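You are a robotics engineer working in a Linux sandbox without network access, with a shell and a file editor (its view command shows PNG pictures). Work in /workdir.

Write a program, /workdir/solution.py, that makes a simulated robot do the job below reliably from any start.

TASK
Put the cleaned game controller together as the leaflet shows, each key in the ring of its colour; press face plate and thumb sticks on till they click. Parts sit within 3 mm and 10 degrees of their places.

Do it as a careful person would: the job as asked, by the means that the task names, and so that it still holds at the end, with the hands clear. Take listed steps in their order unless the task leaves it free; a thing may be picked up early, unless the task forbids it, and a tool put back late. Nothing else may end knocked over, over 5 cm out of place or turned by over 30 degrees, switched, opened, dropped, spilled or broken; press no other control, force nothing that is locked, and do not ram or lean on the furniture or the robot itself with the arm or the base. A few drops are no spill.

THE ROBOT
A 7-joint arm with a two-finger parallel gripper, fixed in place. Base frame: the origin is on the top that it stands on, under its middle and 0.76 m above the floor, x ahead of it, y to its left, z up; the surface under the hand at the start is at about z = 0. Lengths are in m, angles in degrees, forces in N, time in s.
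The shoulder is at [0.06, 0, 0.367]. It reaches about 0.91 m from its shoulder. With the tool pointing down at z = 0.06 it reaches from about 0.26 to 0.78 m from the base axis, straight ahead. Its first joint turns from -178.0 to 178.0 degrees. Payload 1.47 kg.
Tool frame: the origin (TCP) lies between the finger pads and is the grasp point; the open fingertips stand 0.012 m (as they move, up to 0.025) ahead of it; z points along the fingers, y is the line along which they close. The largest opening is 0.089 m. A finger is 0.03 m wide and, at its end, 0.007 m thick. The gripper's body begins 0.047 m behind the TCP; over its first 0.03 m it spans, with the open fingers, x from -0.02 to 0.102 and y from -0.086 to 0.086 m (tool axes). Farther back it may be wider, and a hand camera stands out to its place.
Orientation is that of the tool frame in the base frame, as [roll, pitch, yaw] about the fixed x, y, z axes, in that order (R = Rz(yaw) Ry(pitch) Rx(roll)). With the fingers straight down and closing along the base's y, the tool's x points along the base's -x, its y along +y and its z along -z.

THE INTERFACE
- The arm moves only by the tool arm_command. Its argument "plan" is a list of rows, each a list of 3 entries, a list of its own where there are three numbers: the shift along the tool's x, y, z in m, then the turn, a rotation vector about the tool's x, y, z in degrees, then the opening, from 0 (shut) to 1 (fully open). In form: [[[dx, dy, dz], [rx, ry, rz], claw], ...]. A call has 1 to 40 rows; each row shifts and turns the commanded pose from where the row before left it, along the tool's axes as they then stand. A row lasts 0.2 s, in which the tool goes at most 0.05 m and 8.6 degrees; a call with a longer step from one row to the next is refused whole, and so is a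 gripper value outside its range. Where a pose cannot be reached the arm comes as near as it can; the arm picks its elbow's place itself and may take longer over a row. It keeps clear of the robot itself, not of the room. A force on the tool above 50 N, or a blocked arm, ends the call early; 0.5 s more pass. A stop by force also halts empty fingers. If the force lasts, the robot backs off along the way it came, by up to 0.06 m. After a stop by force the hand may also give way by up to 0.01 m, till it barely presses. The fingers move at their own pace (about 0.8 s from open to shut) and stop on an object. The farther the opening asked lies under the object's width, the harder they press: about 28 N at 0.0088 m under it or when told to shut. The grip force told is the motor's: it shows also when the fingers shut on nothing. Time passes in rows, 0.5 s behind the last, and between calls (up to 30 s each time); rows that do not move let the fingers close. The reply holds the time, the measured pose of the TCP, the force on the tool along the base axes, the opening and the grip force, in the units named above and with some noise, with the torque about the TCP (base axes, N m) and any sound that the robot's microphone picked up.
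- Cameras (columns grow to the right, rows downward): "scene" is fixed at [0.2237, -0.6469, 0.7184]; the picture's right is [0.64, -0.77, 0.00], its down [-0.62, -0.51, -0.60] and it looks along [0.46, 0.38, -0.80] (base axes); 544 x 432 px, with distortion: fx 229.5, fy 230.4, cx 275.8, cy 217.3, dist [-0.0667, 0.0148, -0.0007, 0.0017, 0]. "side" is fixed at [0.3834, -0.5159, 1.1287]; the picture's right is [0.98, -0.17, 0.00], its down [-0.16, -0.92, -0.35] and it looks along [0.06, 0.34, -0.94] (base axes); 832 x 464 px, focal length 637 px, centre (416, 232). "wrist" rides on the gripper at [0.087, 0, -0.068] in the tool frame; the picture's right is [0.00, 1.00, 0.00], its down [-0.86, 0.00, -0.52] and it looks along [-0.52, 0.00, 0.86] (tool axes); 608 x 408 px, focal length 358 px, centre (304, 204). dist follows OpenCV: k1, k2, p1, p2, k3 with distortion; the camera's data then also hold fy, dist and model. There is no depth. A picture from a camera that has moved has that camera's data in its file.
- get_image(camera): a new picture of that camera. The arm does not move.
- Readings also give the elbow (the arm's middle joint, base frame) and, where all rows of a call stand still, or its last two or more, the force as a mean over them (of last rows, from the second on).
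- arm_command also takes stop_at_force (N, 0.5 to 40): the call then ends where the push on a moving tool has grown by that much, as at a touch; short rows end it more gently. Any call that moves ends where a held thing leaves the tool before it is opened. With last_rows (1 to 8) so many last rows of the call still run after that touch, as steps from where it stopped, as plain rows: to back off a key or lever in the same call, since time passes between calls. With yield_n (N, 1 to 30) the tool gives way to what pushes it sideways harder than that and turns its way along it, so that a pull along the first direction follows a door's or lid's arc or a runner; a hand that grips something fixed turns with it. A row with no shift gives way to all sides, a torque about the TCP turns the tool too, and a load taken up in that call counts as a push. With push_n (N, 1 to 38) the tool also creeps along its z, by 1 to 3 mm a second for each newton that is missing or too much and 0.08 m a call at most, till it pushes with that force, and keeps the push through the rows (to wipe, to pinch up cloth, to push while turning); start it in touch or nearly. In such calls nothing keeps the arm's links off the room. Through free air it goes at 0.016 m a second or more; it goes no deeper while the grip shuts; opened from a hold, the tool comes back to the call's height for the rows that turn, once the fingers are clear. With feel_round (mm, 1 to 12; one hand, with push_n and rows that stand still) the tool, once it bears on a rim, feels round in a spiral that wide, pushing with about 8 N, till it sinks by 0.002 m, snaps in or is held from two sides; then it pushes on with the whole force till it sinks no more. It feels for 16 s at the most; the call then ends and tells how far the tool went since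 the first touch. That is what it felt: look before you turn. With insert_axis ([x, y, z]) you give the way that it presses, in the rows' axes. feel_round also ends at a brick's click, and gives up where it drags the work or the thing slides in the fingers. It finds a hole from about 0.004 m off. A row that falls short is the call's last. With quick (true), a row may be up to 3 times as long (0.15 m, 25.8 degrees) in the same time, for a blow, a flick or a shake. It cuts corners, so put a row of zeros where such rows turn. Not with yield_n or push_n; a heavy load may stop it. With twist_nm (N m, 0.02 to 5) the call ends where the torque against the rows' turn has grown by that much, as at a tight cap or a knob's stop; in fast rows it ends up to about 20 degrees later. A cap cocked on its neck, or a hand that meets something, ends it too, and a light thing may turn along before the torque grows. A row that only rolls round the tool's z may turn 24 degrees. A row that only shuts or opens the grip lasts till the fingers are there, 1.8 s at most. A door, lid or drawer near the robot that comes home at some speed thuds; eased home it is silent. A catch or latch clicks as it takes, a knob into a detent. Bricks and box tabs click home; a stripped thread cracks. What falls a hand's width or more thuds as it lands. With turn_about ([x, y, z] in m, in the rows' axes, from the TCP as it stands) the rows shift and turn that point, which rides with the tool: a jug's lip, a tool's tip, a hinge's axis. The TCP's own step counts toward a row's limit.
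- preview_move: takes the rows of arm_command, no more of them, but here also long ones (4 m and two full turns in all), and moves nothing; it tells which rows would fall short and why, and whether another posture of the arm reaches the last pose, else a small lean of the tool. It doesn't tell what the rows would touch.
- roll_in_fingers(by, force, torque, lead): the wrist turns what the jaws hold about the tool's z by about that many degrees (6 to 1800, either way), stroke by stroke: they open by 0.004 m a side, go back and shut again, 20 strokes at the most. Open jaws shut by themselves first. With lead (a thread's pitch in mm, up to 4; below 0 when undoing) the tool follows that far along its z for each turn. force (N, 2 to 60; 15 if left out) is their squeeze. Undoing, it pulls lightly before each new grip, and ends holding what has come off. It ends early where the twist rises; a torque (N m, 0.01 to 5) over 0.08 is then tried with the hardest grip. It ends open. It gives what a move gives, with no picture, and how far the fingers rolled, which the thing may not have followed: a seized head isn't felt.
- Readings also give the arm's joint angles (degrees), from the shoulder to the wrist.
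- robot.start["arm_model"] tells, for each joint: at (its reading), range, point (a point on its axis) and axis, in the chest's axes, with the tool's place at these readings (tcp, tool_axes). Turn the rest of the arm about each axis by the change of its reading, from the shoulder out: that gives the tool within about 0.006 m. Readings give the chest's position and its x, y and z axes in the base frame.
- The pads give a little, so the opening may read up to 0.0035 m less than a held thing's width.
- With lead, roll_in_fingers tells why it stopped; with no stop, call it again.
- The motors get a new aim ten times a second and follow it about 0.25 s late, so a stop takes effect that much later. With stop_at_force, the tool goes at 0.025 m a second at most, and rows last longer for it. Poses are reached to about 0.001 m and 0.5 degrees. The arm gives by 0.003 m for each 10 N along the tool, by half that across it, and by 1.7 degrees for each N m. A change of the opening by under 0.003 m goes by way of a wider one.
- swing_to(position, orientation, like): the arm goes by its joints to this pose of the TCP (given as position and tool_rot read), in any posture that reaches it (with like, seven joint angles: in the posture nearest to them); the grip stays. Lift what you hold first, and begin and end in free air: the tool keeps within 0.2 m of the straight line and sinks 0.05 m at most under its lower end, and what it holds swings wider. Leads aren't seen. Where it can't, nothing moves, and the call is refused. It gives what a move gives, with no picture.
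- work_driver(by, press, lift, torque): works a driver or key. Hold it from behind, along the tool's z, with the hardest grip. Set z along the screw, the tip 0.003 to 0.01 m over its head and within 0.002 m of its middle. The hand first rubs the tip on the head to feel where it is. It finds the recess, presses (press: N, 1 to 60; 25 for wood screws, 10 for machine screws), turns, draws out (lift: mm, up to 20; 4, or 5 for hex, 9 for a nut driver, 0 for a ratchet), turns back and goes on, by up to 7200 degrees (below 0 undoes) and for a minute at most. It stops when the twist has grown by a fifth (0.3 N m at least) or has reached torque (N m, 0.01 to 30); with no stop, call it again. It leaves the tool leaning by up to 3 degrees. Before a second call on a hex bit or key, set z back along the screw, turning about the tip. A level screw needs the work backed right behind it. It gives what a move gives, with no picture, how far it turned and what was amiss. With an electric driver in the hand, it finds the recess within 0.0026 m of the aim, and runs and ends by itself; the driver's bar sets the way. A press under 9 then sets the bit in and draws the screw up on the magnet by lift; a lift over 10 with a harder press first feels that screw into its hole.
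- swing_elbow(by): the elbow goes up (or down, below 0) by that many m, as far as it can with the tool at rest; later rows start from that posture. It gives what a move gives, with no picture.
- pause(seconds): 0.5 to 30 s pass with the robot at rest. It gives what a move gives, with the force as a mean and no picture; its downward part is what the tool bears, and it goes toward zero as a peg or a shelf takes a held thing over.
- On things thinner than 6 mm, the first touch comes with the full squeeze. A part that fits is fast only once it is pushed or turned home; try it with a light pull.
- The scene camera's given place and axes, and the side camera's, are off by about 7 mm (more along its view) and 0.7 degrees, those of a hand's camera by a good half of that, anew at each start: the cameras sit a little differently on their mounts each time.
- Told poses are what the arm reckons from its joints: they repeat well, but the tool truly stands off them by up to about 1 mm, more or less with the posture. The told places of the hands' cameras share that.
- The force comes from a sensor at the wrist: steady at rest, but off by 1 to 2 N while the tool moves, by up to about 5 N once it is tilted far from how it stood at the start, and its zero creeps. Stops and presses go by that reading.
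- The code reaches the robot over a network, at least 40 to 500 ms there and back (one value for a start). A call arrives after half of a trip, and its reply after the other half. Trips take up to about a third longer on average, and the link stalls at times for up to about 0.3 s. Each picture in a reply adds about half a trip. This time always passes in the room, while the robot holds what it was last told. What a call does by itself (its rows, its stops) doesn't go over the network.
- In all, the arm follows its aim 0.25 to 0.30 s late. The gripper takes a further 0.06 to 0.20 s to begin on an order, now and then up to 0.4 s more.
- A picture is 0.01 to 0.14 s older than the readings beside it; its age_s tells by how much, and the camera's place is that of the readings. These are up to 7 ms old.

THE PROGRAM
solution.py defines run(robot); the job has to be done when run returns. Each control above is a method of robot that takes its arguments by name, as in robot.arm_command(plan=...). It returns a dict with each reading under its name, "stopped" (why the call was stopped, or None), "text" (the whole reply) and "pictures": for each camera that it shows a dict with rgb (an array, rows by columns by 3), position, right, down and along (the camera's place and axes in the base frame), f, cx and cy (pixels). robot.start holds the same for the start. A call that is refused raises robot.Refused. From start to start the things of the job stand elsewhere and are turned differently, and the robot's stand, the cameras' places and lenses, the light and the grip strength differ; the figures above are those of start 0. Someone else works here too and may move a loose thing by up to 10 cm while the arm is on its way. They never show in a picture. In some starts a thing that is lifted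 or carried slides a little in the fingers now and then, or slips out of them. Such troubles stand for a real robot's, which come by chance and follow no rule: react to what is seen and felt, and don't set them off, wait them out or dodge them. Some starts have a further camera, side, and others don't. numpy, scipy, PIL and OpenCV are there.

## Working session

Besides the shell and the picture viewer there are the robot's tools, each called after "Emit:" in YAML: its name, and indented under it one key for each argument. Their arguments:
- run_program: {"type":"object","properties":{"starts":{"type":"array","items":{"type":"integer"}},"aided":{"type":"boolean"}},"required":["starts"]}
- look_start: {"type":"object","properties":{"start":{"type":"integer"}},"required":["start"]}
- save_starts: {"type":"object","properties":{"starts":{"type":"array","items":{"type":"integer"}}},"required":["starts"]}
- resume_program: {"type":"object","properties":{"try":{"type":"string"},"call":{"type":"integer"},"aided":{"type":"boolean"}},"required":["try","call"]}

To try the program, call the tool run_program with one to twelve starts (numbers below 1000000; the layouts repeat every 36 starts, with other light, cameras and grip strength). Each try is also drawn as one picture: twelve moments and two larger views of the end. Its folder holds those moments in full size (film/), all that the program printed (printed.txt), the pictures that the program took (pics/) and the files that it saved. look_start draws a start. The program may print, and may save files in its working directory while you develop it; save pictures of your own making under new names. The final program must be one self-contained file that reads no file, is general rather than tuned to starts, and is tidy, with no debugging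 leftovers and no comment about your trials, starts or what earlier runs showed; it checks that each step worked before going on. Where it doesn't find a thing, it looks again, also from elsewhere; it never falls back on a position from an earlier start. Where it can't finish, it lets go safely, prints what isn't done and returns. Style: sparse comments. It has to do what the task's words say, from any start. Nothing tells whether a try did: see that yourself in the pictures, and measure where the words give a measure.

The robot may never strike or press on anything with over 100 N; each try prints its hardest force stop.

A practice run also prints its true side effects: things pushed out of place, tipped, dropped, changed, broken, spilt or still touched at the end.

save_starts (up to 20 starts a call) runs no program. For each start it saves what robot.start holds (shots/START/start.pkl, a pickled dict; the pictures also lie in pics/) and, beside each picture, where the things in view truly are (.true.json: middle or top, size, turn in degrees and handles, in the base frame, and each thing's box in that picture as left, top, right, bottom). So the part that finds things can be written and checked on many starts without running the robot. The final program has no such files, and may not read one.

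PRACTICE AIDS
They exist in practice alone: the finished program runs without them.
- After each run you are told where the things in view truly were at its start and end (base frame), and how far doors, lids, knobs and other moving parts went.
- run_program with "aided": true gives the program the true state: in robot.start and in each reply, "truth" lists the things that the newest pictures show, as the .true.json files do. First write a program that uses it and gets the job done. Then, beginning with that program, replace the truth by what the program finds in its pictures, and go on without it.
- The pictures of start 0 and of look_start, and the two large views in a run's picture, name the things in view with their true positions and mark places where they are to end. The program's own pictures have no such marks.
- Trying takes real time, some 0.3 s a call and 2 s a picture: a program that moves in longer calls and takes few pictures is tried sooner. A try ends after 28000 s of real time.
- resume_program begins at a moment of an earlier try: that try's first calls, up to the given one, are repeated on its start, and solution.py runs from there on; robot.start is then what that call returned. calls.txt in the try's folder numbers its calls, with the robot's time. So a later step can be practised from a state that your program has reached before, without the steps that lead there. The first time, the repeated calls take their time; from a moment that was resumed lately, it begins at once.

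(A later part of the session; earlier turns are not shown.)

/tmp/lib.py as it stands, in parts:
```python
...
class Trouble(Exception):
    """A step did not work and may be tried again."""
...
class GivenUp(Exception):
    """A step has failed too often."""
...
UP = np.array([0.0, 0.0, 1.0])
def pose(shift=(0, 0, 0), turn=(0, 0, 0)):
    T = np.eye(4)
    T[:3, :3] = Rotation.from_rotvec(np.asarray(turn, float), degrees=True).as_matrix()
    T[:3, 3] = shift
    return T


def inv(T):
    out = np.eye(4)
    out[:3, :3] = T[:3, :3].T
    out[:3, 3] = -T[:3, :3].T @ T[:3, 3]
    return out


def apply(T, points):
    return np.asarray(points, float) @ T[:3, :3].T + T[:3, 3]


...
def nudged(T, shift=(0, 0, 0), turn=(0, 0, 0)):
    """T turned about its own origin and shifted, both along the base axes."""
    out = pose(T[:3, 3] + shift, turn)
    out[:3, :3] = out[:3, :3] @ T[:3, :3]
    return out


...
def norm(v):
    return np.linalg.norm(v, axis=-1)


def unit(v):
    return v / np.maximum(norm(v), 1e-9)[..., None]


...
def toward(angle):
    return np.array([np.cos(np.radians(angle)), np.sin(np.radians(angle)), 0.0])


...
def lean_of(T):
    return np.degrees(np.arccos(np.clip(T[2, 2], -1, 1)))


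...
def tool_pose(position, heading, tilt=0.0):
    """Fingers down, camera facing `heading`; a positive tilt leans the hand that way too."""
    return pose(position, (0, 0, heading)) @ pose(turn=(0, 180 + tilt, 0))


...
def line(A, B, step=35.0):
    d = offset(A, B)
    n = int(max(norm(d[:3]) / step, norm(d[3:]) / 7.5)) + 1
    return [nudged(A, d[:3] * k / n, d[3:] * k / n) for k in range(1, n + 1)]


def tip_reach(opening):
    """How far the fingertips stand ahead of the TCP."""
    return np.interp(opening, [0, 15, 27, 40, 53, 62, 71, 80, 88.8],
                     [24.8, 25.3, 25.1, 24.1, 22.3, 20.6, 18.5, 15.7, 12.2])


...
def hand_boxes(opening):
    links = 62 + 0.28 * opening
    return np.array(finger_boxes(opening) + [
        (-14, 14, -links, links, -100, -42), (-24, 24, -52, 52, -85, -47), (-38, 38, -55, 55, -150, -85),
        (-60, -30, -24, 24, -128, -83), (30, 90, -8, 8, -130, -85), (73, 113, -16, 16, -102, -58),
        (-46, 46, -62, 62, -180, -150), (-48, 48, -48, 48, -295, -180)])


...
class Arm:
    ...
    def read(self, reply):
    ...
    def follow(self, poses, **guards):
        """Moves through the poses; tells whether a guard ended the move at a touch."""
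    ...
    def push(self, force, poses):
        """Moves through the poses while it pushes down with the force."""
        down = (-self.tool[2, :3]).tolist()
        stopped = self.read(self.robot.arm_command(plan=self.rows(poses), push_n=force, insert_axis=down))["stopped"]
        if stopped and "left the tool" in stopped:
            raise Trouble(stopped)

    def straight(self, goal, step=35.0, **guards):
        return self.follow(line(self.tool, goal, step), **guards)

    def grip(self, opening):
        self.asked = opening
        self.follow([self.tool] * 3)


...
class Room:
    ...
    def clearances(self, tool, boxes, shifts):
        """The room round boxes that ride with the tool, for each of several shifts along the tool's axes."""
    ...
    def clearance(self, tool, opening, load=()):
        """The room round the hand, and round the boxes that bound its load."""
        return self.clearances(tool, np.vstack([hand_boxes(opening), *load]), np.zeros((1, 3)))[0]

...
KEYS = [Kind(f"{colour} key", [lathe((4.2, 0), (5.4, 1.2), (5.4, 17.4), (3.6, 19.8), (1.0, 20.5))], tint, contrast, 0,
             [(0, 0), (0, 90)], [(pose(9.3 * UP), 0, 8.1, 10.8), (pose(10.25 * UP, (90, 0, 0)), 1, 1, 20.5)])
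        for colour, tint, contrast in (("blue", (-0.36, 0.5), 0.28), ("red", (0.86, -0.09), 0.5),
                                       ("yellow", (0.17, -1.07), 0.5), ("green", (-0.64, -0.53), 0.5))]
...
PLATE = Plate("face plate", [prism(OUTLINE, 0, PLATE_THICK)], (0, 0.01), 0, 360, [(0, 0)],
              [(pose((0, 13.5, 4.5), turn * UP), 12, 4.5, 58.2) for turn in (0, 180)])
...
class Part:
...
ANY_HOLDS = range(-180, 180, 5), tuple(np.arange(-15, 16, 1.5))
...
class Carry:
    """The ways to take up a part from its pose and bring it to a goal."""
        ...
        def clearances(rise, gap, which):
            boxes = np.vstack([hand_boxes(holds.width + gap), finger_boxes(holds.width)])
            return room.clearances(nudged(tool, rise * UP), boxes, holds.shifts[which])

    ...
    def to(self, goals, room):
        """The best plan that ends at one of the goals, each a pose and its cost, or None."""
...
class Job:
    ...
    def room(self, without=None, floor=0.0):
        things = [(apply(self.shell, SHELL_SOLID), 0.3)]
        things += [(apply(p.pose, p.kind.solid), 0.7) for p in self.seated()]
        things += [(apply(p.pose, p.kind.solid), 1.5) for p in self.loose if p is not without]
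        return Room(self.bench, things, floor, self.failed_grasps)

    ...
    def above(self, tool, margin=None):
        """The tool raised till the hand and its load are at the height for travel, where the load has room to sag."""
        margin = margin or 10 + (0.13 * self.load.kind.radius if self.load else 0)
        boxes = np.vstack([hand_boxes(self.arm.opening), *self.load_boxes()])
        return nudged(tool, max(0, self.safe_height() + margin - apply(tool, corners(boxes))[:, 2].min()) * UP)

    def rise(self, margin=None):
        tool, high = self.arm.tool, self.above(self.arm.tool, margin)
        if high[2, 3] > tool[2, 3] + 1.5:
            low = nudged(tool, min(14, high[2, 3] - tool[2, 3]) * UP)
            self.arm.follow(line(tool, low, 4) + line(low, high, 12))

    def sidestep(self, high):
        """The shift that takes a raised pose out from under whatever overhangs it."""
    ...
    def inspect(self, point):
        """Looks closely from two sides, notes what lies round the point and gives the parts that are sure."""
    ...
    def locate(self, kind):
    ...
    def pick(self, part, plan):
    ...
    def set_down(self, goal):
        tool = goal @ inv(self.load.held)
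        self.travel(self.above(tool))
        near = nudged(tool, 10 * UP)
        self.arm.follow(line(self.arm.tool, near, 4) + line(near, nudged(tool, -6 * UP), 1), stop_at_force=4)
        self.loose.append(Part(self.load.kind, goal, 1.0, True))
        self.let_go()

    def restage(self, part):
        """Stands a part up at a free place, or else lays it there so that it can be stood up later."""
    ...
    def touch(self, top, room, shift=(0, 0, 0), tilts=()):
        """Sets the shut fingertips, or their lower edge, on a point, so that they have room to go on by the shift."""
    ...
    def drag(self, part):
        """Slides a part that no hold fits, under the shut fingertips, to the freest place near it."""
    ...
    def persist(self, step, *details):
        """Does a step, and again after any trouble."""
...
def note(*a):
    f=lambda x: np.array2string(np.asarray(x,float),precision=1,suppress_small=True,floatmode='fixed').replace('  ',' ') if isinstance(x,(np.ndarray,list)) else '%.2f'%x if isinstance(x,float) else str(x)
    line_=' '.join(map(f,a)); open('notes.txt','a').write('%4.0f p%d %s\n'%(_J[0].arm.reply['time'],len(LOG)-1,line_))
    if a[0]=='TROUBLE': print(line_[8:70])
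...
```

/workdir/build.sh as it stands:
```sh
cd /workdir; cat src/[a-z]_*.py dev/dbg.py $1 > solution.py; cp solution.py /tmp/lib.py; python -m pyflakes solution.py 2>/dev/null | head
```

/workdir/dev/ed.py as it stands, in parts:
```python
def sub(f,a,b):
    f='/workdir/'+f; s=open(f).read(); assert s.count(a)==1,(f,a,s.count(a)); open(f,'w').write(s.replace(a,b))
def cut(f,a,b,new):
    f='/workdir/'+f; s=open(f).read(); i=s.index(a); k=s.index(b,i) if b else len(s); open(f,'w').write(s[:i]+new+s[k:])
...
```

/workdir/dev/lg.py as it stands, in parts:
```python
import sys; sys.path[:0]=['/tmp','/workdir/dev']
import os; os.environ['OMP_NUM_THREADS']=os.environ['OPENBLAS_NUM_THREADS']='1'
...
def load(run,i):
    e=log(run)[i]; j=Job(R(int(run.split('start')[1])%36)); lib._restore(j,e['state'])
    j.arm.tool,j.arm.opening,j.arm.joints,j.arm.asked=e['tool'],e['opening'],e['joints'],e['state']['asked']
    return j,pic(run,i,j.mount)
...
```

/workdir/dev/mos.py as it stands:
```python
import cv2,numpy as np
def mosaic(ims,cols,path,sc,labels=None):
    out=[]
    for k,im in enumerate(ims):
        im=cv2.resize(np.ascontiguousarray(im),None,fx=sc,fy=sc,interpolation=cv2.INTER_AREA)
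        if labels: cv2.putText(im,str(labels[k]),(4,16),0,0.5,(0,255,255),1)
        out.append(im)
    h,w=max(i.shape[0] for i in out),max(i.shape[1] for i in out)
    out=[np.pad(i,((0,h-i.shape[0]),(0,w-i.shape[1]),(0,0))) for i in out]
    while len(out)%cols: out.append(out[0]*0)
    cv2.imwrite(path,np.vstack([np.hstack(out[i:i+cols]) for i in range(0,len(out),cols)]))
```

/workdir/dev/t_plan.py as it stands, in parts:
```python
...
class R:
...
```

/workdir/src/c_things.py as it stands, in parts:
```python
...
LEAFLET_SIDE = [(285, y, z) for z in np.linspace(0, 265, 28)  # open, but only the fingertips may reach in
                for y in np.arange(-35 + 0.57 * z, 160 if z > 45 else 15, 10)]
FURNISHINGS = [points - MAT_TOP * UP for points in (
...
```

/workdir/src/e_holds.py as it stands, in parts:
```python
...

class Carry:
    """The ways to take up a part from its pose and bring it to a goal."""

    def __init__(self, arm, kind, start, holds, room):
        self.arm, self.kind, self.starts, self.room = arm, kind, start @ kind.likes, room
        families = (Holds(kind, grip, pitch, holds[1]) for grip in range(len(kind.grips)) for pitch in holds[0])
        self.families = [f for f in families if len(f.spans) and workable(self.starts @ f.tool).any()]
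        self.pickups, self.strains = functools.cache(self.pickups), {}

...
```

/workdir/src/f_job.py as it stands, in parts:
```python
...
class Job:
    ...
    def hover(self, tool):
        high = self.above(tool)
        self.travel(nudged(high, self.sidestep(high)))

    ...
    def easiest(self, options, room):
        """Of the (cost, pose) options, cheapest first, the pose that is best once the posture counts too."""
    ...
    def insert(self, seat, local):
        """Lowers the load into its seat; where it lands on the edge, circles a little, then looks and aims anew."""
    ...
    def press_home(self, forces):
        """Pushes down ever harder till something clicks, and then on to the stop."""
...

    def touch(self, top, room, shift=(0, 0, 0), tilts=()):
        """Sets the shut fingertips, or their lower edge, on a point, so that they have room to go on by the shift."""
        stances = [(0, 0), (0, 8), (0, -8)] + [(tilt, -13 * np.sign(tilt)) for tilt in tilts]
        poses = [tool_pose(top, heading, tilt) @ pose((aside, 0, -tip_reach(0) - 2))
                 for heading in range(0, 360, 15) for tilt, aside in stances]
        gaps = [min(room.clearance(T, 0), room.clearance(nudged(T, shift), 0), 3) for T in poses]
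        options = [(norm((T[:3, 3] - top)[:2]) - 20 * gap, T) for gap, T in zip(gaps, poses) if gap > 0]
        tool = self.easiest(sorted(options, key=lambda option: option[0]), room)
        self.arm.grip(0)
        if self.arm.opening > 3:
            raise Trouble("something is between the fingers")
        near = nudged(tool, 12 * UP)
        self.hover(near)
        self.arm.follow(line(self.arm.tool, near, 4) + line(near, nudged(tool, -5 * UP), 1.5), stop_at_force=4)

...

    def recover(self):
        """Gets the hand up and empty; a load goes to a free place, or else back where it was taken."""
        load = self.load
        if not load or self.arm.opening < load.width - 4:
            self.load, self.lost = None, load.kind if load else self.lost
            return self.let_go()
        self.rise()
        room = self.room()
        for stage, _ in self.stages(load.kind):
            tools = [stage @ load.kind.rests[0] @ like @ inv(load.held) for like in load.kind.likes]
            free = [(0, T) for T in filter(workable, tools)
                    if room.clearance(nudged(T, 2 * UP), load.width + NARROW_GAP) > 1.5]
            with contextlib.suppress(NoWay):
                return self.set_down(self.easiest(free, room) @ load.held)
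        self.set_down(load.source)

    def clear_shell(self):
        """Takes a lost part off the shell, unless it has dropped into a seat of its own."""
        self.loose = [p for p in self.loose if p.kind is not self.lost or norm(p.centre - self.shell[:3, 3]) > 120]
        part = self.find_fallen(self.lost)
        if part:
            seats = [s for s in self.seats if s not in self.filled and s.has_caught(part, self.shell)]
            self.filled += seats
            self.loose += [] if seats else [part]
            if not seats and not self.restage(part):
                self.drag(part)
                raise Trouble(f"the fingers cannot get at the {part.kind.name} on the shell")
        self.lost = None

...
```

```bash
cd /workdir && cat > /tmp/corner.py <<'E'
def _put(j,kind,goals):
    part=j.locate(kind); room=j.room(part)
    plan=Carry(j.arm,kind,part.pose,ANY_HOLDS,room).to([(g,0) for g in goals],room)
    if not plan: raise GivenUp('TEST no plan')
    j.pick(part,plan); j.set_down(plan.goal); note('TEST put',plan.cost)
def _corner(j):
    kind=KEYS[1]
    if lean_of(j.locate(kind).pose)<45: _put(j,kind,[j.bench@pose((150,0,0),(0,0,a))@kind.rests[1] for a in range(0,360,45)])
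    _put(j,kind,[j.bench@pose((264,75,0),(0,0,a))@kind.rests[1] for a in (90,-90)])
    part=j.locate(kind); body=apply(part.pose,kind.solid); top=body[body[:,2]>body[:,2].max()-1].mean(0)
    shift=j.bench[:3,1]*(112-apply(inv(j.bench),top)[1])
    j.touch(top,j.room(part),shift,(-20,20,-30,30)); j.arm.push(3,line(j.arm.tool,nudged(j.arm.tool,shift),1.5)); j.rise(); note('TEST dragged')
    j.loose=[p for p in j.loose if p is not part]+[Part(kind,nudged(part.pose,shift),0.5)]
def _clear(j):
    for q in j.inspect(apply(j.bench,(232,74,10))): j.restage(q)
def _asm(j):
    j.persist(j.prepare)
    S={s.kind:s for s in j.seats}
    j.persist(_clear,j)
    j.persist(_corner,j)
    j.persist(j.fill,S[KEYS[1]])
Job.assemble=_asm
E
sh build.sh; cd dev; python - <<'E'
from lg import *
M=pickle.load(open('matposes.pkl','rb')); lib.note=lambda *a: print(*a)
j=Job(R(1)); j.bench=j.shell=M[1]@pose((0,-6,0)); j.seats=lib.SEATS; kind=KEYS[1]; room=j.room()
plan=Carry(j.arm,kind,j.bench@pose((79,-182,-6))@kind.rests[0],ANY_HOLDS,room).to([(j.bench@pose((150,0,0),(0,0,a))@kind.rests[1],0) for a in range(0,360,45)],room); print(plan and plan.cost)
plan=Carry(j.arm,kind,plan.goal,ANY_HOLDS,room).to([(j.bench@pose((264,75,0),(0,0,a))@kind.rests[1],0) for a in (90,-90)],room); print(plan and plan.cost)
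j.arm.grip=lambda o:setattr(j.arm,'opening',o) or setattr(j.arm,'asked',o)
j.hover=lambda T:print('hover',np.round((inv(j.bench)@T)[:3],2).tolist(),j.sidestep(j.above(T))@j.bench[:3,:3]); j.arm.follow=lambda *a,**k:None; j.arm.push=lambda *a:None; j.rise=lambda:None
for x,y,yaw,z in [(264,75,90,0),(266,112,90,0),(266,112,0,0),(277,124,0,-6),(230,126,0,-6),(270,90,45,0),(277,60,90,-6)]:
    t=time.time(); print('--',x,y,yaw); j.drag(Part(kind,j.bench@pose((x,y,z),(0,0,yaw))@kind.rests[1],1)); print(round(time.time()-t,1))
E
```

```text
38.44183128757722
32.655723391074766
-- 264 75 90
hover [[-0.94, 0.0, 0.34, 242.62], [0.0, 1.0, -0.0, 75.0], [-0.34, 0.0, -0.94, 43.09]] [0. 0. 0.]
drag [264.   75.   10.4] [-20.8 -12.    0. ] 0.01798778282519673 0.02217522108667677
0.3
-- 266 112 90
hover [[-0.94, 0.0, 0.34, 244.62], [0.0, 1.0, -0.0, 112.0], [-0.34, 0.0, -0.94, 43.09]] [0. 0. 0.]
drag [266.  112.   10.4] [ -6.2 -23.2   0. ] 0.02269216218963802 0.04368173629209356
0.3
-- 266 112 0
hover [[-0.94, 0.0, 0.34, 244.62], [0.0, 1.0, -0.0, 112.0], [-0.34, 0.0, -0.94, 43.09]] [0. 0. 0.]
drag [266.  112.   10.4] [ -6.2 -23.2   0. ] 0.022168966291833358 0.040695624803104166
0.3
-- 277 124 0
4.8
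-- 230 126 0
4.3
-- 270 90 45
hover [[-0.94, 0.0, 0.34, 248.62], [0.0, 1.0, -0.0, 90.0], [-0.34, 0.0, -0.94, 43.09]] [-10.6  10.6   0. ]
drag [270.   90.   10.4] [-20.8 -12.    0. ] 0.01895403991118342 0.024017068487490124
0.3
-- 277 60 90
4.7
```

```bash
cd /workdir && sed -i 's/160 if z > 45 else 15/160 if z > 70 else 15/' src/c_things.py && sh build.sh /tmp/corner.py
```

```text
(no output)
```

Emit:
run_program:
  starts: [1]
  aided: true

```text
start 1: the program ran to its end; ended at 468 s after 218 calls; force stops 0; side effects: none; picture: runs/069_start1/film.png
truly, at the start (base frame, m): rumble motor middle [0.557, -0.314, 0.007], turned -160.0 degrees; rumble motor middle [0.668, -0.377, 0.007], turned 137.0 degrees; orange battery middle [0.652, -0.259, 0.013], turned 81.0 degrees; yellow push key middle [0.591, -0.266, 0.016], turned -45.0 degrees; red push key middle [0.414, -0.271, 0.01], turned 145.0 degrees; green push key middle [0.588, -0.433, 0.01], turned 145.0 degrees; blue push key middle [0.564, -0.239, 0.016], turned -45.0 degrees; cross key middle [0.529, -0.383, 0.01], turned -85.0 degrees; face plate middle [0.362, 0.046, 0.011], turned -45.0 degrees; thumb stick middle [0.633, -0.131, 0.018], turned -45.0 degrees; thumb stick middle [0.703, -0.198, 0.018], turned -67.0 degrees
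truly, at the end (base frame, m): 
truly, parts that move: right bench drawer slides from 0 (shut) to 310 (open) mm: 0 at the start, 0 to 0 on the way, 0 at the end; kitchen scale tare button slides from 0 (shut) to 2 (open) mm: -0 at the start, -0 to -0 on the way, -0 at the end
the fingers cannot get at the red key
the fingers cannot get at the red key
filled 1 clicks 0 cpu 99
```

```bash
cd /workdir; cut -c1-170 runs/069_start1/notes.txt | grep -v " shell \[" ; awk '$1>215 && $1<370' runs/069_start1/moves.txt | grep -v "w88" | cut -c1-110
```

```text
  25 p6 rings [0.6 1.5 0.0 2.9]
  30 p8 plate [-182.0  2.2  5.3] 0.19 0.96 True
  70 p14 restage thumb stick 0.04 0.00 [-0.1 0.0 27.3] 7.40 [ 0.0 -68.0 12.4] 11.73 11.73
  81 p15 hover [ 0.4 -0.1 -0.0] 0.83
  86 p15 gripped 18.80 [ 0.1 -1.3 0.1]
 128 p20 hover [-0.3 -0.2 0.0] 0.90
 134 p20 gripped 10.80 [ 0.6 -0.2 -0.5]
 155 p20 TEST put 39.93
 182 p23 hover [-0.1 0.7 -0.0] 0.89
 190 p23 gripped 20.40 [ 0.2 -0.5 -0.1]
 207 p23 TEST put 82.62
 207 p23 sidestep [-15.0  0.1  0.0]
 237 p25 TEST dragged
 244 p27 found red key [263.8 74.6  5.6] 89.99 0.69
 264 p27 drag [263.9 74.6 10.5] [-7.8 -4.4 0.0] 0.02 0.02
 269 p27 TROUBLE the fingers cannot get at the red key
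 277 p29 found red key [261.3 75.1  5.9] 89.99 0.75
 297 p29 drag [261.3 75.1 10.9] [-6.4 -6.3 0.0] 0.02 0.02
 301 p29 TROUBLE the fingers cannot get at the red key
 318 p31 found red key [259.0 75.5  6.2] 90.00 0.82
 318 p31 restage red key 90.00 90.00 [-12.0  0.0 22.2] 3.38 [ 0.0 85.0 5.4] 84.56 130.76
 345 p32 hover [-0.4 1.0 0.0] 0.89
 351 p32 gripped 20.40 [ 0.7 -0.8 -0.2]
 351 p32 sidestep [-15.0  0.1  0.0]
 379 p34 found red key [ 0.3 85.1 6.1] 90.00 0.91
 379 p34 restage red key 90.00 0.00 [-9.5 0.0 25.4] 4.39 [ 80.0 -94.0 10.2] 41.88 41.88
 394 p35 hover [-0.4 -1.3 0.0] 0.90
 400 p35 gripped 10.80 [ 0.2 0.1 -0.7]
 404 p35 halved [ -48.2  30.6  16.4 128.2  96.3  38.7 -161.3] [-34.9 29.2 -4.9 126.7 65.4 41.7 38.2]
 429 p37 found red key [ 80.0 -93.8 10.5] 0.03 0.94
 429 p37 hold [-0.0 0.0 23.2] 0.00 10.80 7.09 8.47
 436 p38 hover [-0.3 -0.8 -0.0] 0.91
 442 p38 gripped 10.80 [ 0.3 0.5 -0.0]
 450 p39 in hand [-0.6 -0.6 0.4 -1.4] 1.00
 456 p39 down [-0.4 0.2] 12.15 14.20
 464 p40 sits red key [ 0.6 -0.6 0.0] 0.59 0.03
 467 p41 sits red key [ 0.1 -0.6 0.0] 0.76 0.03
 223.2 [230.2  72.1  75.5] t-25 w0.0 F[-0.5  0.8  0.3]   q[-16.3, 49.0, 0.1, 94.1, -39.5, 18.9, -115.7]
 224.4 [243.3  75.   70.3] t-20 w0.0 F[-0.4  0.4  0.3]   q[-15.2, 52.4, -0.8, 87.6, -23.1, 24.1, -130.6]
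 228.9 [244.9  73.9  29.3] t-20 w0.0 F[-1.1  0.2  3.6]   q[-14.9, 58.1, -1.7, 84.8, -23.9, 21.1, -129.2]
 234.8 [244.8 112.1  27.9] t-20 w0.0 F[-1.  -2.1  3.2]   q[-12.2, 61.8, -1.0, 77.4, -23.3, 25.8, -127.8]
 237.0 [244.7 112.1  68.9] t-20 w0.0 F[-0.1  0.2 -0.2]   q[-12.9, 56.2, 0.2, 80.2, -23.1, 28.5, -128.7]
 238.4 [244.7 112.2  71.8] t-20 w0.0 F[-0.2  0.4  0. ]   q[-12.9, 55.8, 0.3, 80.4, -23.1, 28.6, -128.8]
 239.5 [230.2 109.   84.8] t-20 w0.0 F[-0.4  0.   0. ]   q[-10.7, 51.7, -2.0, 85.9, -20.9, 27.1, -129.3]
 256.4 [212.9 153.  110.8] t-20 w0.0 F[-0.4  0.4 -0.1]   q[-4.9, 59.4, 0.4, 63.3, -24.4, 56.2, -85.9]
 258.1 [212.9  53.2 120.6] t-20 w0.0 F[-0.1  0.2  0.1]   q[-11.8, 45.3, -0.9, 87.6, -27.0, 44.0, -88.1]
 259.9 [242.9  75.2  70.4] t-20 w0.0 F[-0.1  0.5  0.3]   q[-13.7, 52.3, -2.5, 87.9, -19.3, 23.6, -133.5]
 264.4 [242.2  74.   29.3] t-20 w0.0 F[-1.1 -0.5  3.1]   q[-12.5, 57.7, -4.3, 86.0, -20.4, 20.0, -130.7]
 266.5 [234.9  69.7  28. ] t-20 w0.0 F[1.1 1.1 1.9]   q[-12.3, 56.6, -4.7, 88.6, -20.8, 18.5, -130.1]
 268.6 [233.7  69.1  68.6] t-20 w0.0 F[-0.4  0.4  0.1]   q[-13.1, 50.7, -3.3, 91.2, -20.8, 21.9, -131.1]
 270.4 [233.8  69.5  68.9] t-20 w4.0 F[-0.2  0.4  0. ]   q[-13.1, 50.8, -3.3, 91.2, -20.8, 21.9, -131.1]
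 271.5 [233.8  69.5  71. ] t-20 w4.0 F[-0.2  0.2  0.3]   q[-13.1, 50.5, -3.2, 91.3, -20.8, 22.0, -131.2]
 272.8 [228.1  71.6  83.9] t-20 w4.0 F[ 0.   0.4 -0.1]   q[-12.8, 48.2, -3.1, 93.0, -21.0, 22.8, -130.9]
 288.9 [211.7 115.5 109.9] t-20 w0.0 F[-0.4  0.3 -0.2]   q[-4.6, 53.8, -4.2, 73.9, -21.2, 50.4, -88.1]
 291.0 [239.8  75.5  90.7] t-20 w0.0 F[-0.6  0.1  0. ]   q[-15.6, 49.3, 0.2, 89.2, -22.7, 25.8, -131.6]
 292.1 [240.1  75.4  70.2] t-20 w0.0 F[-0.2  0.1  0.1]   q[-13.6, 52.0, -2.5, 88.4, -19.9, 23.7, -132.8]
 296.6 [240.3  75.4  29.1] t-20 w0.0 F[-1.3 -0.8  3.3]   q[-12.8, 57.5, -3.8, 86.3, -20.9, 19.8, -130.7]
 298.7 [233.4  69.4  27.9] t-20 w0.0 F[0.6 1.7 1.7]   q[-12.9, 56.3, -4.0, 88.9, -21.4, 18.3, -130.3]
 300.9 [232.6  69.4  69.3] t-20 w0.0 F[-0.3  0.3  0.2]   q[-13.7, 50.5, -2.7, 91.6, -21.4, 21.7, -131.4]
 302.4 [232.9  69.2  69.4] t-20 w4.0 F[-0.1  0.4  0. ]   q[-13.7, 50.5, -2.7, 91.6, -21.4, 21.6, -131.3]
 304.0 [233.1  69.2  89.4] t-20 w4.0 F[-0.3  0.3  0. ]   q[-14.2, 47.9, -2.0, 92.4, -21.2, 23.4, -132.0]
 306.1 [215.3 104.3  75.9] t10 w4.0 F[-0.3  0.3  0.3]   q[-11.9, 48.5, -1.2, 101.7, 5.1, 1.3, -75.1]
 308.1 [211.6  60.9  76.1] t40 w4.0 F[-0.3  0.3  0.7]   q[-10.8, 48.8, 0.4, 111.3, 26.6, -21.3, -14.0]
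 332.2 [234.   72.5  78.7] t-20 w30.4 F[-0.2  0.5  0.2]   q[-13.4, 49.7, -2.7, 91.2, -20.3, 23.0, -132.5]
 335.4 [112.4  -2.2 175.4] t-10 w30.4 F[-0.3  0.   0.1]   q[-16.4, 18.7, -0.1, 121.3, -10.6, 31.8, -132.2]
 336.9 [-55.7 -80.  202.9] t-0 w30.4 F[-0.4  0.2 -0.2]   q[-17.2, -12.1, 0.4, 151.2, 0.5, 40.6, -133.0]
 339.6 [ 63.9 -58.9 185.5] t-18 w30.4 F[-0.2  0.5  0. ]   q[-12.5, 9.3, -2.3, 132.1, -34.2, 38.0, -42.0]
 342.3 [171.4  -3.5 142.5] t16 w30.4 F[-0.2  0.6  0.2]   q[-7.0, 30.9, -6.0, 113.0, -68.1, 34.9, 49.0]
 345.0 [232.4  77.9  68.8] t55 w30.4 F[-0.3  0.9  0.5]   q[-4.0, 52.3, -6.7, 93.9, -103.3, 33.2, 140.6]
 349.4 [248.   77.7  28.5] t55 w30.4 F[-0.3  0.7  0.5]   q[-5.2, 60.0, -6.7, 86.8, -105.2, 32.4, 142.2]
 351.1 [247.8  77.7  28.5] t55 w20.4 F[-0.3  0.9  0.6]   q[-5.2, 60.0, -6.7, 86.8, -105.2, 32.3, 142.2]
 353.1 [247.8  77.5  65.8] t55 w20.4 F[-0.1  0.6  0.5]   q[-5.3, 54.4, -6.8, 90.6, -103.1, 31.8, 138.8]
 354.4 [233.1  77.3  66.3] t55 w20.4 F[-0.3  0.9  0.5]   q[-4.1, 52.7, -6.8, 93.7, -104.2, 32.8, 141.0]
 355.8 [232.9  77.3  73.7] t55 w20.4 F[-0.4  1.   0.5]   q[-4.1, 51.5, -6.8, 94.4, -103.7, 32.6, 140.3]
 357.7 [117.9  76.6  92.2] t31 w20.4 F[0.2 0.4 0.3]   q[-2.9, 36.0, -3.4, 111.7, -60.1, 28.5, 98.8]
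 359.5 [  8.8  85.  123.3] t10 w20.4 F[0.1 0.8 0.1]   q[-0.7, 20.8, -1.5, 128.8, -15.1, 24.1, 56.1]
 360.6 [ 8.8 85.4 72.7] t10 w20.4 F[-0.1  0.2 -0.6]   q[-1.1, 28.6, -1.8, 127.6, -19.7, 17.5, 60.4]
 365.4 [ 7.8 85.1 29.9] t10 w20.4 F[-0.3  0.1  0.4]  stopped in row 21: the force on the tool changed b q[0.9,
 367.0 [ 7.8 85.1 29.8] t10 w25.6 F[-0.1  0.1  0.1]   q[0.9, 35.6, -4.3, 126.3, -20.9, 11.2, 62.5]
 369.1 [ 7.8 85.4 69. ] t10 w25.6 F[ 0.1  0.1 -0.1]   q[-0.5, 29.1, -2.4, 128.1, -19.4, 16.1, 60.4]
```

```bash
cd /workdir && cat > /tmp/e.py <<'E'
import sys; sys.path.insert(0,'/workdir/dev')
from ed import *
cut(J,'    def touch(','    def recover(','''    def bring_tips(self, poses, room, shift=(0, 0, 0)):
        """Lowers the shut fingers toward the best of the (cost, pose) options that has room to go on by the shift."""
        gaps = [min(room.clearance(T, 0), room.clearance(nudged(T, shift), 0), 3) for _, T in poses]
        options = [(cost - 20 * gap, T) for gap, (cost, T) in zip(gaps, poses) if gap > 0]
        tool = self.easiest(sorted(options, key=lambda option: option[0]), room)
        self.arm.grip(0)
        if self.arm.opening > 3:
            raise Trouble("something is between the fingers")
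        near = nudged(tool, 12 * UP)
        self.hover(near)
        self.arm.follow(line(self.arm.tool, near, 4) + line(near, tool, 1.5), stop_at_force=4)

    def touch(self, top, room, shift=(0, 0, 0)):
        self.bring_tips(stances(top + 2 * UP, ()), room, shift)
        self.arm.straight(nudged(self.arm.tool, -5 * UP), 1.5, stop_at_force=4)

    def press(self, seat, forces):
        """Presses on the seat's part with shut fingers."""
        spot = (0, 25) if seat.kind is PLATE else seat.spot
        self.touch(apply(self.shell, (*spot, seat.home + 2 * seat.kind.half)), self.room())
        self.press_home(forces)
        self.rise()

    def sweep(self, part, shift):
        """Pushes a part along with the side of the fingertips."""
        room, backs, behind = self.room(), np.outer(np.arange(6, 50, 1.5), -unit(shift)), []
        for cost, T in stances(part.centre - 2.5 * UP, (-20, 20, -30, 30)):
            free = room.clearances(T, hand_boxes(0), backs @ T[:3, :3]) > 0.3
            behind += [(cost + norm(back), nudged(T, back)) for back in backs[free][:1]]
        self.bring_tips(behind, self.room(part), shift)
        self.arm.straight(nudged(self.arm.tool, shift), 2, stop_at_force=6)

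    def drag(self, part, shift):
        """Slides a part along under the fingertips."""
        body = apply(part.pose, part.kind.solid)
        self.touch(body[body[:, 2] > body[:, 2].max() - 1].mean(0), self.room(part), shift)
        self.arm.push(3, line(self.arm.tool, nudged(self.arm.tool, shift), 1.5))

    def dislodge(self, part):
        """Moves a part that no hold fits toward the freest place near it."""
        points, body = self.room(part).points.T, apply(part.pose, part.kind.solid)
        obstacles = cKDTree(points[points[:, 2] > body[:, 2].min() + 2])

        def crowding(shift):
            gaps = [obstacles.query(body + k * shift)[0] for k in (0.25, 0.5, 0.75, 1)]
            return np.mean(1 / (gaps[-1] + 2)) + np.mean(np.array(gaps) < 1.3)

        shifts = sorted((way * toward(angle) for way in (12, 26) for angle in range(0, 360, 15)), key=crowding)
        for move, shift in itertools.product((self.sweep, self.drag), shifts[:14]):
            with contextlib.suppress(NoWay):
                move(part, shift)
                note(move.__name__, apply(inv(self.bench), part.centre), shift @ self.bench[:3, :3], crowding(shift), crowding(0 * shift))
                return self.rise()

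''')
s=open('/workdir/'+J).read().replace('self.drag(part)\n','self.dislodge(part)\n'); open('/workdir/'+J,'w').write(s)
sub(H,'''class Carry:''','''def stances(point, tilts):
    """Poses, each with a cost, that put the shut fingertips at a point: upright, or tilted and with their lower edge."""
    ways = [(0, 0), (0, 8), (0, -8)] + [(tilt, -13 * np.sign(tilt)) for tilt in tilts]
    return [(abs(tilt) + 0.2 * abs(aside), tool_pose(point, heading, tilt) @ pose((aside, 0, -tip_reach(0))))
            for heading in range(0, 360, 15) for tilt, aside in ways]


class Carry:''')
E
python /tmp/e.py; grep -n "dislodge" src/f_job.py; sh build.sh; cd dev; cat > t_sweep.py <<'E'
from lg import *
M=pickle.load(open('matposes.pkl','rb')); lib.note=lambda *a: print(*a)
j=Job(R(1)); j.bench=j.shell=M[1]@pose((0,-6,0)); j.seats=lib.SEATS; kind=KEYS[1]
j.arm.grip=lambda o:setattr(j.arm,'opening',o) or setattr(j.arm,'asked',o)
j.hover=lambda T:print('  hover',np.round((inv(j.bench)@T)[:3],2).tolist(),j.sidestep(j.above(T))@j.bench[:3,:3]); j.arm.follow=lambda *a,**k:None; j.arm.push=lambda *a:None; j.rise=lambda:None
for x,y,yaw,z in [(264,75,90,0),(266,112,90,0),(266,112,0,0),(277,124,0,-6),(230,126,0,-6),(270,90,45,0),(277,60,90,-6),(60,-12,20,12)]:
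    t=time.time(); print('--',x,y,yaw); j.loose=[Part(kind,j.bench@pose((x,y,z),(0,0,yaw))@kind.rests[1],1)]; j.dislodge(j.loose[0]); print(round(time.time()-t,1))
E
python t_sweep.py
```

```text
533:    def dislodge(self, part):
574:                self.dislodge(part)
592:                self.dislodge(part)
-- 264 75 90
8.8
-- 266 112 90
9.4
-- 266 112 0
9.6
-- 277 124 0
10.7
-- 230 126 0
8.8
-- 270 90 45
9.2
-- 277 60 90
9.6
-- 60 -12 20
  hover [[0.71, -0.71, -0.0, 31.88], [-0.71, -0.71, 0.0, -37.16], [-0.0, 0.0, -1.0, 51.7]] [0. 0. 0.]
sweep [ 60.  -12.   17.4] [22.5 13.   0. ] 0.15838259496678375 0.08105760088093028
12.8
```

```bash
cd /workdir && wc -l src/* && cat build.sh && cat clean.py && diff -rq src /tmp/src_v6; ls /tmp/src_v* -d; ls
```

```text
  309 src/a_core.py
  199 src/b_vision.py
  185 src/c_things.py
  364 src/d_parts.py
  104 src/e_holds.py
  671 src/f_job.py
 1832 total
cd /workdir; cat src/[a-z]_*.py dev/dbg.py $1 > solution.py; cp solution.py /tmp/lib.py; python -m pyflakes solution.py 2>/dev/null | head
import ast,glob,re
src=''.join(open(f).read() for f in sorted(glob.glob('/workdir/src/[a-z]_*.py')))
lines=src.split('\n'); drop=set()
for n in ast.walk(ast.parse(src)):
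    if isinstance(n,ast.Expr) and isinstance(n.value,ast.Call) and getattr(n.value.func,'id','')=='note':
        drop|=set(range(n.lineno-1,n.end_lineno))
out='\n'.join(l for i,l in enumerate(lines) if i not in drop).replace(' as refusal:',':')
ast.parse(out); open('/tmp/final.py','w').write(out)
for i,l in enumerate(out.split('\n')):
    if len(l)>120: print(i+1,len(l),l)
Files src/c_things.py and /tmp/src_v6/c_things.py differ
Files src/d_parts.py and /tmp/src_v6/d_parts.py differ
Files src/e_holds.py and /tmp/src_v6/e_holds.py differ
Files src/f_job.py and /tmp/src_v6/f_job.py differ
/tmp/src_v1
/tmp/src_v2
/tmp/src_v3
/tmp/src_v4
/tmp/src_v5
/tmp/src_v6
build.sh
clean.py
dev
moves.txt
pics
runs
shots
solution.py
src
start0
```

```bash
cd /workdir && for f in a_core b_vision c_things d_parts e_holds f_job; do diff -u /tmp/src_v6/$f.py src/$f.py; done
```

```text
--- /tmp/src_v6/c_things.py	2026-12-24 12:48:21.013934622 +0000
+++ src/c_things.py	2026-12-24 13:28:18.405897397 +0000
@@ -48,10 +48,13 @@
 PEGS = [skin(circle(1.5, c, 4), 0, 10, 3) for c in ((135, 66), (185, 66))]
 JIG = [skin(rectangle(*size), 0, 10, 3) for size in
        ((5, 22.5, (-85, -10.5)), (5, 22.5, (85, -10.5)), (15, 5.5, (0, 49)), (20, 5, (0, -21)))]
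-FIXTURES = np.vstack(PEGS + JIG + [skin(RACK, 0, RACK_TOP, 3), level(along(MAT, 3)[0], 0)])
+FIXTURES = np.vstack(PEGS + JIG + [skin(RACK, 0, RACK_TOP, 3), level(along(MAT, 3)[0], 0),
+                                   skin(rectangle(16, 97, (299, 62)), -4, -2, 4)])  # the leaflet's foot
+LEAFLET = [(x, -35 + 0.57 * z, z) for x in np.arange(285, 700, 12) for z in np.linspace(0, 265, 28)]
+LEAFLET_SIDE = [(285, y, z) for z in np.linspace(0, 265, 28)  # open, but only the fingertips may reach in
+                for y in np.arange(-35 + 0.57 * z, 160 if z > 70 else 15, 10)]
 FURNISHINGS = [points - MAT_TOP * UP for points in (
-    np.vstack([[(x, -35 + 0.57 * z, z) for x in np.arange(285, 700, 12) for z in np.linspace(0, 265, 28)],  # leaflet
-               [(285, y, z) for z in np.linspace(0, 265, 28) for y in np.arange(-35 + 0.57 * z, 160, 10)]]),
+    np.array(LEAFLET + LEAFLET_SIDE),
     skin(circle(62, (-25, 237)), 0, 147, 12), skin(circle(14, (-80, 228), 8), 120, 147, 12),  # jug, spout
     skin(np.array([(30, 239), (83, 249), (80, 264), (27, 254.0)]), 20, 140, 10),  # handle
     skin(circle(38, (-165, 181)), 0, 12, 12), skin(circle(18, (-165, 181)), 0, 90, 12),  # funnel
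--- /tmp/src_v6/d_parts.py	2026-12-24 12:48:21.014224852 +0000
+++ src/d_parts.py	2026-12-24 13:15:20.122896536 +0000
@@ -342,6 +342,12 @@
     return picture.ground(z)[peaks][np.argsort(-differs[peaks])]
 
 
+def sunk_in_board(kind, T):
+    """Whether a part at this pose in the shell would reach through the board; two kinds have hollows in it."""
+    inside = cv2.pointPolygonTest(np.float32(INNER_RIM), tuple(T[:2, 3]), True) > 4
+    return inside and kind not in (BATTERY, MOTOR) and apply(T, kind.points)[:, 2].min() < BOARD - 4
+
+
 def tumbled(kind, pictures, eye, point, white):
     """The likeliest pose of a part that lies anyhow near the line of sight from the eye through the point, or None."""
     rests = [kind.resting(roll, tilt) for tilt in range(0, 181 if kind is STICK or kind in KEYS else 91, 18)
--- /tmp/src_v6/e_holds.py	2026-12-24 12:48:21.014364002 +0000
+++ src/e_holds.py	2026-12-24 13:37:38.799519705 +0000
@@ -38,6 +38,13 @@
     return (tilt > -37) & (tilt < 67) & (np.abs(tool[..., 2, 1]) < 0.38)
 
 
+def stances(point, tilts):
+    """Poses, each with a cost, that put the shut fingertips at a point: upright, or tilted and with their lower edge."""
+    ways = [(0, 0), (0, 8), (0, -8)] + [(tilt, -13 * np.sign(tilt)) for tilt in tilts]
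+    return [(abs(tilt) + 0.2 * abs(aside), tool_pose(point, heading, tilt) @ pose((aside, 0, -tip_reach(0))))
+            for heading in range(0, 360, 15) for tilt, aside in ways]
+
+
 class Carry:
     """The ways to take up a part from its pose and bring it to a goal."""
 
--- /tmp/src_v6/f_job.py	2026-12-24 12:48:21.014076922 +0000
+++ src/f_job.py	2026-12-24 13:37:38.799285695 +0000
@@ -105,24 +105,35 @@
 
     def rise(self, margin=None):
         tool, high = self.arm.tool, self.above(self.arm.tool, margin)
-        if high[2, 3] > tool[2, 3]:
+        if high[2, 3] > tool[2, 3] + 1.5:
             low = nudged(tool, min(14, high[2, 3] - tool[2, 3]) * UP)
             self.arm.follow(line(tool, low, 4) + line(low, high, 12))
 
-    def lift(self):
-        """Raises the load, by way of a step aside if something overhangs it."""
-        room, high, boxes = self.room(floor=self.safe_height()), self.above(self.arm.tool), self.load.boxes()
+    def sidestep(self, high):
+        """The shift that takes a raised pose out from under whatever overhangs it."""
+        room, boxes = self.room(floor=self.safe_height()), self.load_boxes()
 
         def gap(shift):
             return min(7, room.clearance(nudged(high, shift), self.arm.opening, boxes))
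 
-        if gap(0) < 2:
-            shifts = [way * toward(angle) for way in (0, 15, 30, 45, 60) for angle in range(0, 360, 45)]
+        shifts = [way * toward(angle) for way in (0, 15, 30, 45, 60) for angle in range(0, 360, 45)]
+        return max(shifts, key=gap) if gap(0) < 2 else shifts[0]
+
+    def lift(self):
+        """Raises the hand for travel, by way of a step aside if need be."""
+        step = self.sidestep(self.above(self.arm.tool))
+        if step.any():
+            note("sidestep", step @ self.bench[:3, :3])
             self.rise(margin=4)
-            self.arm.straight(nudged(self.arm.tool, max(shifts, key=gap)), 5, stop_at_force=4)
+            self.arm.straight(nudged(self.arm.tool, step), 5, stop_at_force=4)
         self.rise()
 
+    def hover(self, tool):
+        high = self.above(tool)
+        self.travel(nudged(high, self.sidestep(high)))
+
     def travel(self, goal):
+        self.lift()
         room = self.room(floor=self.safe_height())
         for posture, wide in itertools.product(postures_for(self.arm, goal, room)[0][:12:4], (False, True)):
             path = route(self.arm, posture, room, self.load_boxes(), wide)
@@ -328,7 +339,8 @@
                 pictures.append(self.look(point, 150, tilt=0, unlike=pictures))
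             part = tumbled(kind, pictures, picture.eye, point, self.white)
             note("fallen", kind.name, *([apply(inv(self.bench), part.centre), lean_of(part.pose), part.share] if part else []))
-            if part and part.share > 0.3 and np.median(differs[picture.mask(part.pieces)]) > 0.13:
+            if part and part.share > 0.3 and np.median(differs[picture.mask(part.pieces)]) > 0.13 \
+                    and not sunk_in_board(part.kind, inv(self.shell) @ part.pose):
                 self.follow_shell(pictures[0])
                 self.searches = 0
                 return part
@@ -352,7 +364,7 @@
         roomy = self.room(part).clearance(source @ plan.tool, plan.width + WIDE_GAP) > 0.5
         self.failed_grasps.append(source @ plan.tool)
         arm.grip(plan.width + (WIDE_GAP if roomy else NARROW_GAP))
-        self.travel(self.above(source @ plan.tool))
+        self.hover(source @ plan.tool)
         self.loose.remove(part)
         picture = self.picture()
         seen = fit(kind, source, [picture], (2, 2, 0.05, 0.05, 0.05, 3 if kind.period else 0.05))[0]
@@ -375,7 +387,6 @@
         self.load = Load(kind, plan.width, nudged(held, offset(held, inv(arm.tool) @ seen)[:3] * (1, 0, 1)), seen)
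         self.loose.remove(part)
         self.failed_grasps, self.lost = [], None
-        self.lift()
 
     def let_go(self):
         self.arm.grip(max(self.arm.opening, self.load.width if self.load else 0) + NARROW_GAP)
@@ -481,18 +492,21 @@
                 note("on", self.arm.tool[2, 3], self.arm.reply["contact_force"])
                 break
 
-    def touch(self, top, room, shift=(0, 0, 0)):
-        """Sets the shut fingertips on a point, so that they also have room to go on by the shift."""
-        poses = [tool_pose(top, heading) @ pose((aside, 0, -tip_reach(0) - 2))
-                 for heading in range(0, 360, 15) for aside in (0, 8, -8)]
-        gaps = [min(room.clearance(T, 0), room.clearance(nudged(T, shift), 0), 3) for T in poses]
-        options = [(norm((T[:3, 3] - top)[:2]) - 20 * gap, T) for gap, T in zip(gaps, poses) if gap > 0]
+    def bring_tips(self, poses, room, shift=(0, 0, 0)):
+        """Lowers the shut fingers toward the best of the (cost, pose) options that has room to go on by the shift."""
+        gaps = [min(room.clearance(T, 0), room.clearance(nudged(T, shift), 0), 3) for _, T in poses]
+        options = [(cost - 20 * gap, T) for gap, (cost, T) in zip(gaps, poses) if gap > 0]
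         tool = self.easiest(sorted(options, key=lambda option: option[0]), room)
         self.arm.grip(0)
         if self.arm.opening > 3:
             raise Trouble("something is between the fingers")
-        self.travel(self.above(nudged(tool, 12 * UP)))
-        self.arm.straight(nudged(tool, -5 * UP), 1.5, stop_at_force=4)
+        near = nudged(tool, 12 * UP)
+        self.hover(near)
+        self.arm.follow(line(self.arm.tool, near, 4) + line(near, tool, 1.5), stop_at_force=4)
+
+    def touch(self, top, room, shift=(0, 0, 0)):
+        self.bring_tips(stances(top + 2 * UP, ()), room, shift)
+        self.arm.straight(nudged(self.arm.tool, -5 * UP), 1.5, stop_at_force=4)
 
     def press(self, seat, forces):
         """Presses on the seat's part with shut fingers."""
@@ -501,22 +515,35 @@
         self.press_home(forces)
         self.rise()
 
-    def drag(self, part):
-        """Slides a part that no hold fits, under the shut fingertips, to the freest place near it."""
-        room, body = self.room(part), apply(part.pose, part.kind.solid)
-        top = body[body[:, 2] > body[:, 2].max() - 1].mean(0)
-        obstacles = cKDTree(room.points.T[room.points[2] > body[:, 2].min() + 2])
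+    def sweep(self, part, shift):
+        """Pushes a part along with the side of the fingertips."""
+        room, backs, behind = self.room(), np.outer(np.arange(6, 50, 1.5), -unit(shift)), []
+        for cost, T in stances(part.centre - 2.5 * UP, (-20, 20, -30, 30)):
+            free = room.clearances(T, hand_boxes(0), backs @ T[:3, :3]) > 0.3
+            behind += [(cost + norm(back), nudged(T, back)) for back in backs[free][:1]]
+        self.bring_tips(behind, self.room(part), shift)
+        self.arm.straight(nudged(self.arm.tool, shift), 2, stop_at_force=6)
+
+    def drag(self, part, shift):
+        """Slides a part along under the fingertips."""
+        body = apply(part.pose, part.kind.solid)
+        self.touch(body[body[:, 2] > body[:, 2].max() - 1].mean(0), self.room(part), shift)
+        self.arm.push(3, line(self.arm.tool, nudged(self.arm.tool, shift), 1.5))
+
+    def dislodge(self, part):
+        """Moves a part that no hold fits toward the freest place near it."""
+        points, body = self.room(part).points.T, apply(part.pose, part.kind.solid)
+        obstacles = cKDTree(points[points[:, 2] > body[:, 2].min() + 2])
 
         def crowding(shift):
             gaps = [obstacles.query(body + k * shift)[0] for k in (0.25, 0.5, 0.75, 1)]
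             return np.mean(1 / (gaps[-1] + 2)) + np.mean(np.array(gaps) < 1.3)
 
-        shifts = sorted((way * toward(angle) for way in (9, 16, 24) for angle in range(0, 360, 15)), key=crowding)
-        for shift in shifts[:20]:
+        shifts = sorted((way * toward(angle) for way in (12, 26) for angle in range(0, 360, 15)), key=crowding)
+        for move, shift in itertools.product((self.sweep, self.drag), shifts[:14]):
             with contextlib.suppress(NoWay):
-                self.touch(top, room, shift)
-                note("drag", apply(inv(self.bench), top), shift @ self.bench[:3, :3], crowding(shift), crowding(0 * shift))
-                self.arm.push(3, line(self.arm.tool, nudged(self.arm.tool, shift), 1.5))
+                move(part, shift)
+                note(move.__name__, apply(inv(self.bench), part.centre), shift @ self.bench[:3, :3], crowding(shift), crowding(0 * shift))
                 return self.rise()
 
     def recover(self):
@@ -544,7 +571,7 @@
             self.filled += seats
             self.loose += [] if seats else [part]
             if not seats and not self.restage(part):
-                self.drag(part)
+                self.dislodge(part)
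                 raise Trouble(f"the fingers cannot get at the {part.kind.name} on the shell")
         self.lost = None
 
@@ -562,7 +589,7 @@
                 return inv(self.shell) @ plan.goal
             neighbours = [p for p in self.loose if p is not part and norm(p.centre - part.centre) < kind.radius + 45]
             if not self.restage(part) and not any(self.restage(p) for p in neighbours) and not plan:
-                self.drag(part)
+                self.dislodge(part)
                 break
         raise Trouble(f"the fingers cannot get at the {kind.name}")
 
```

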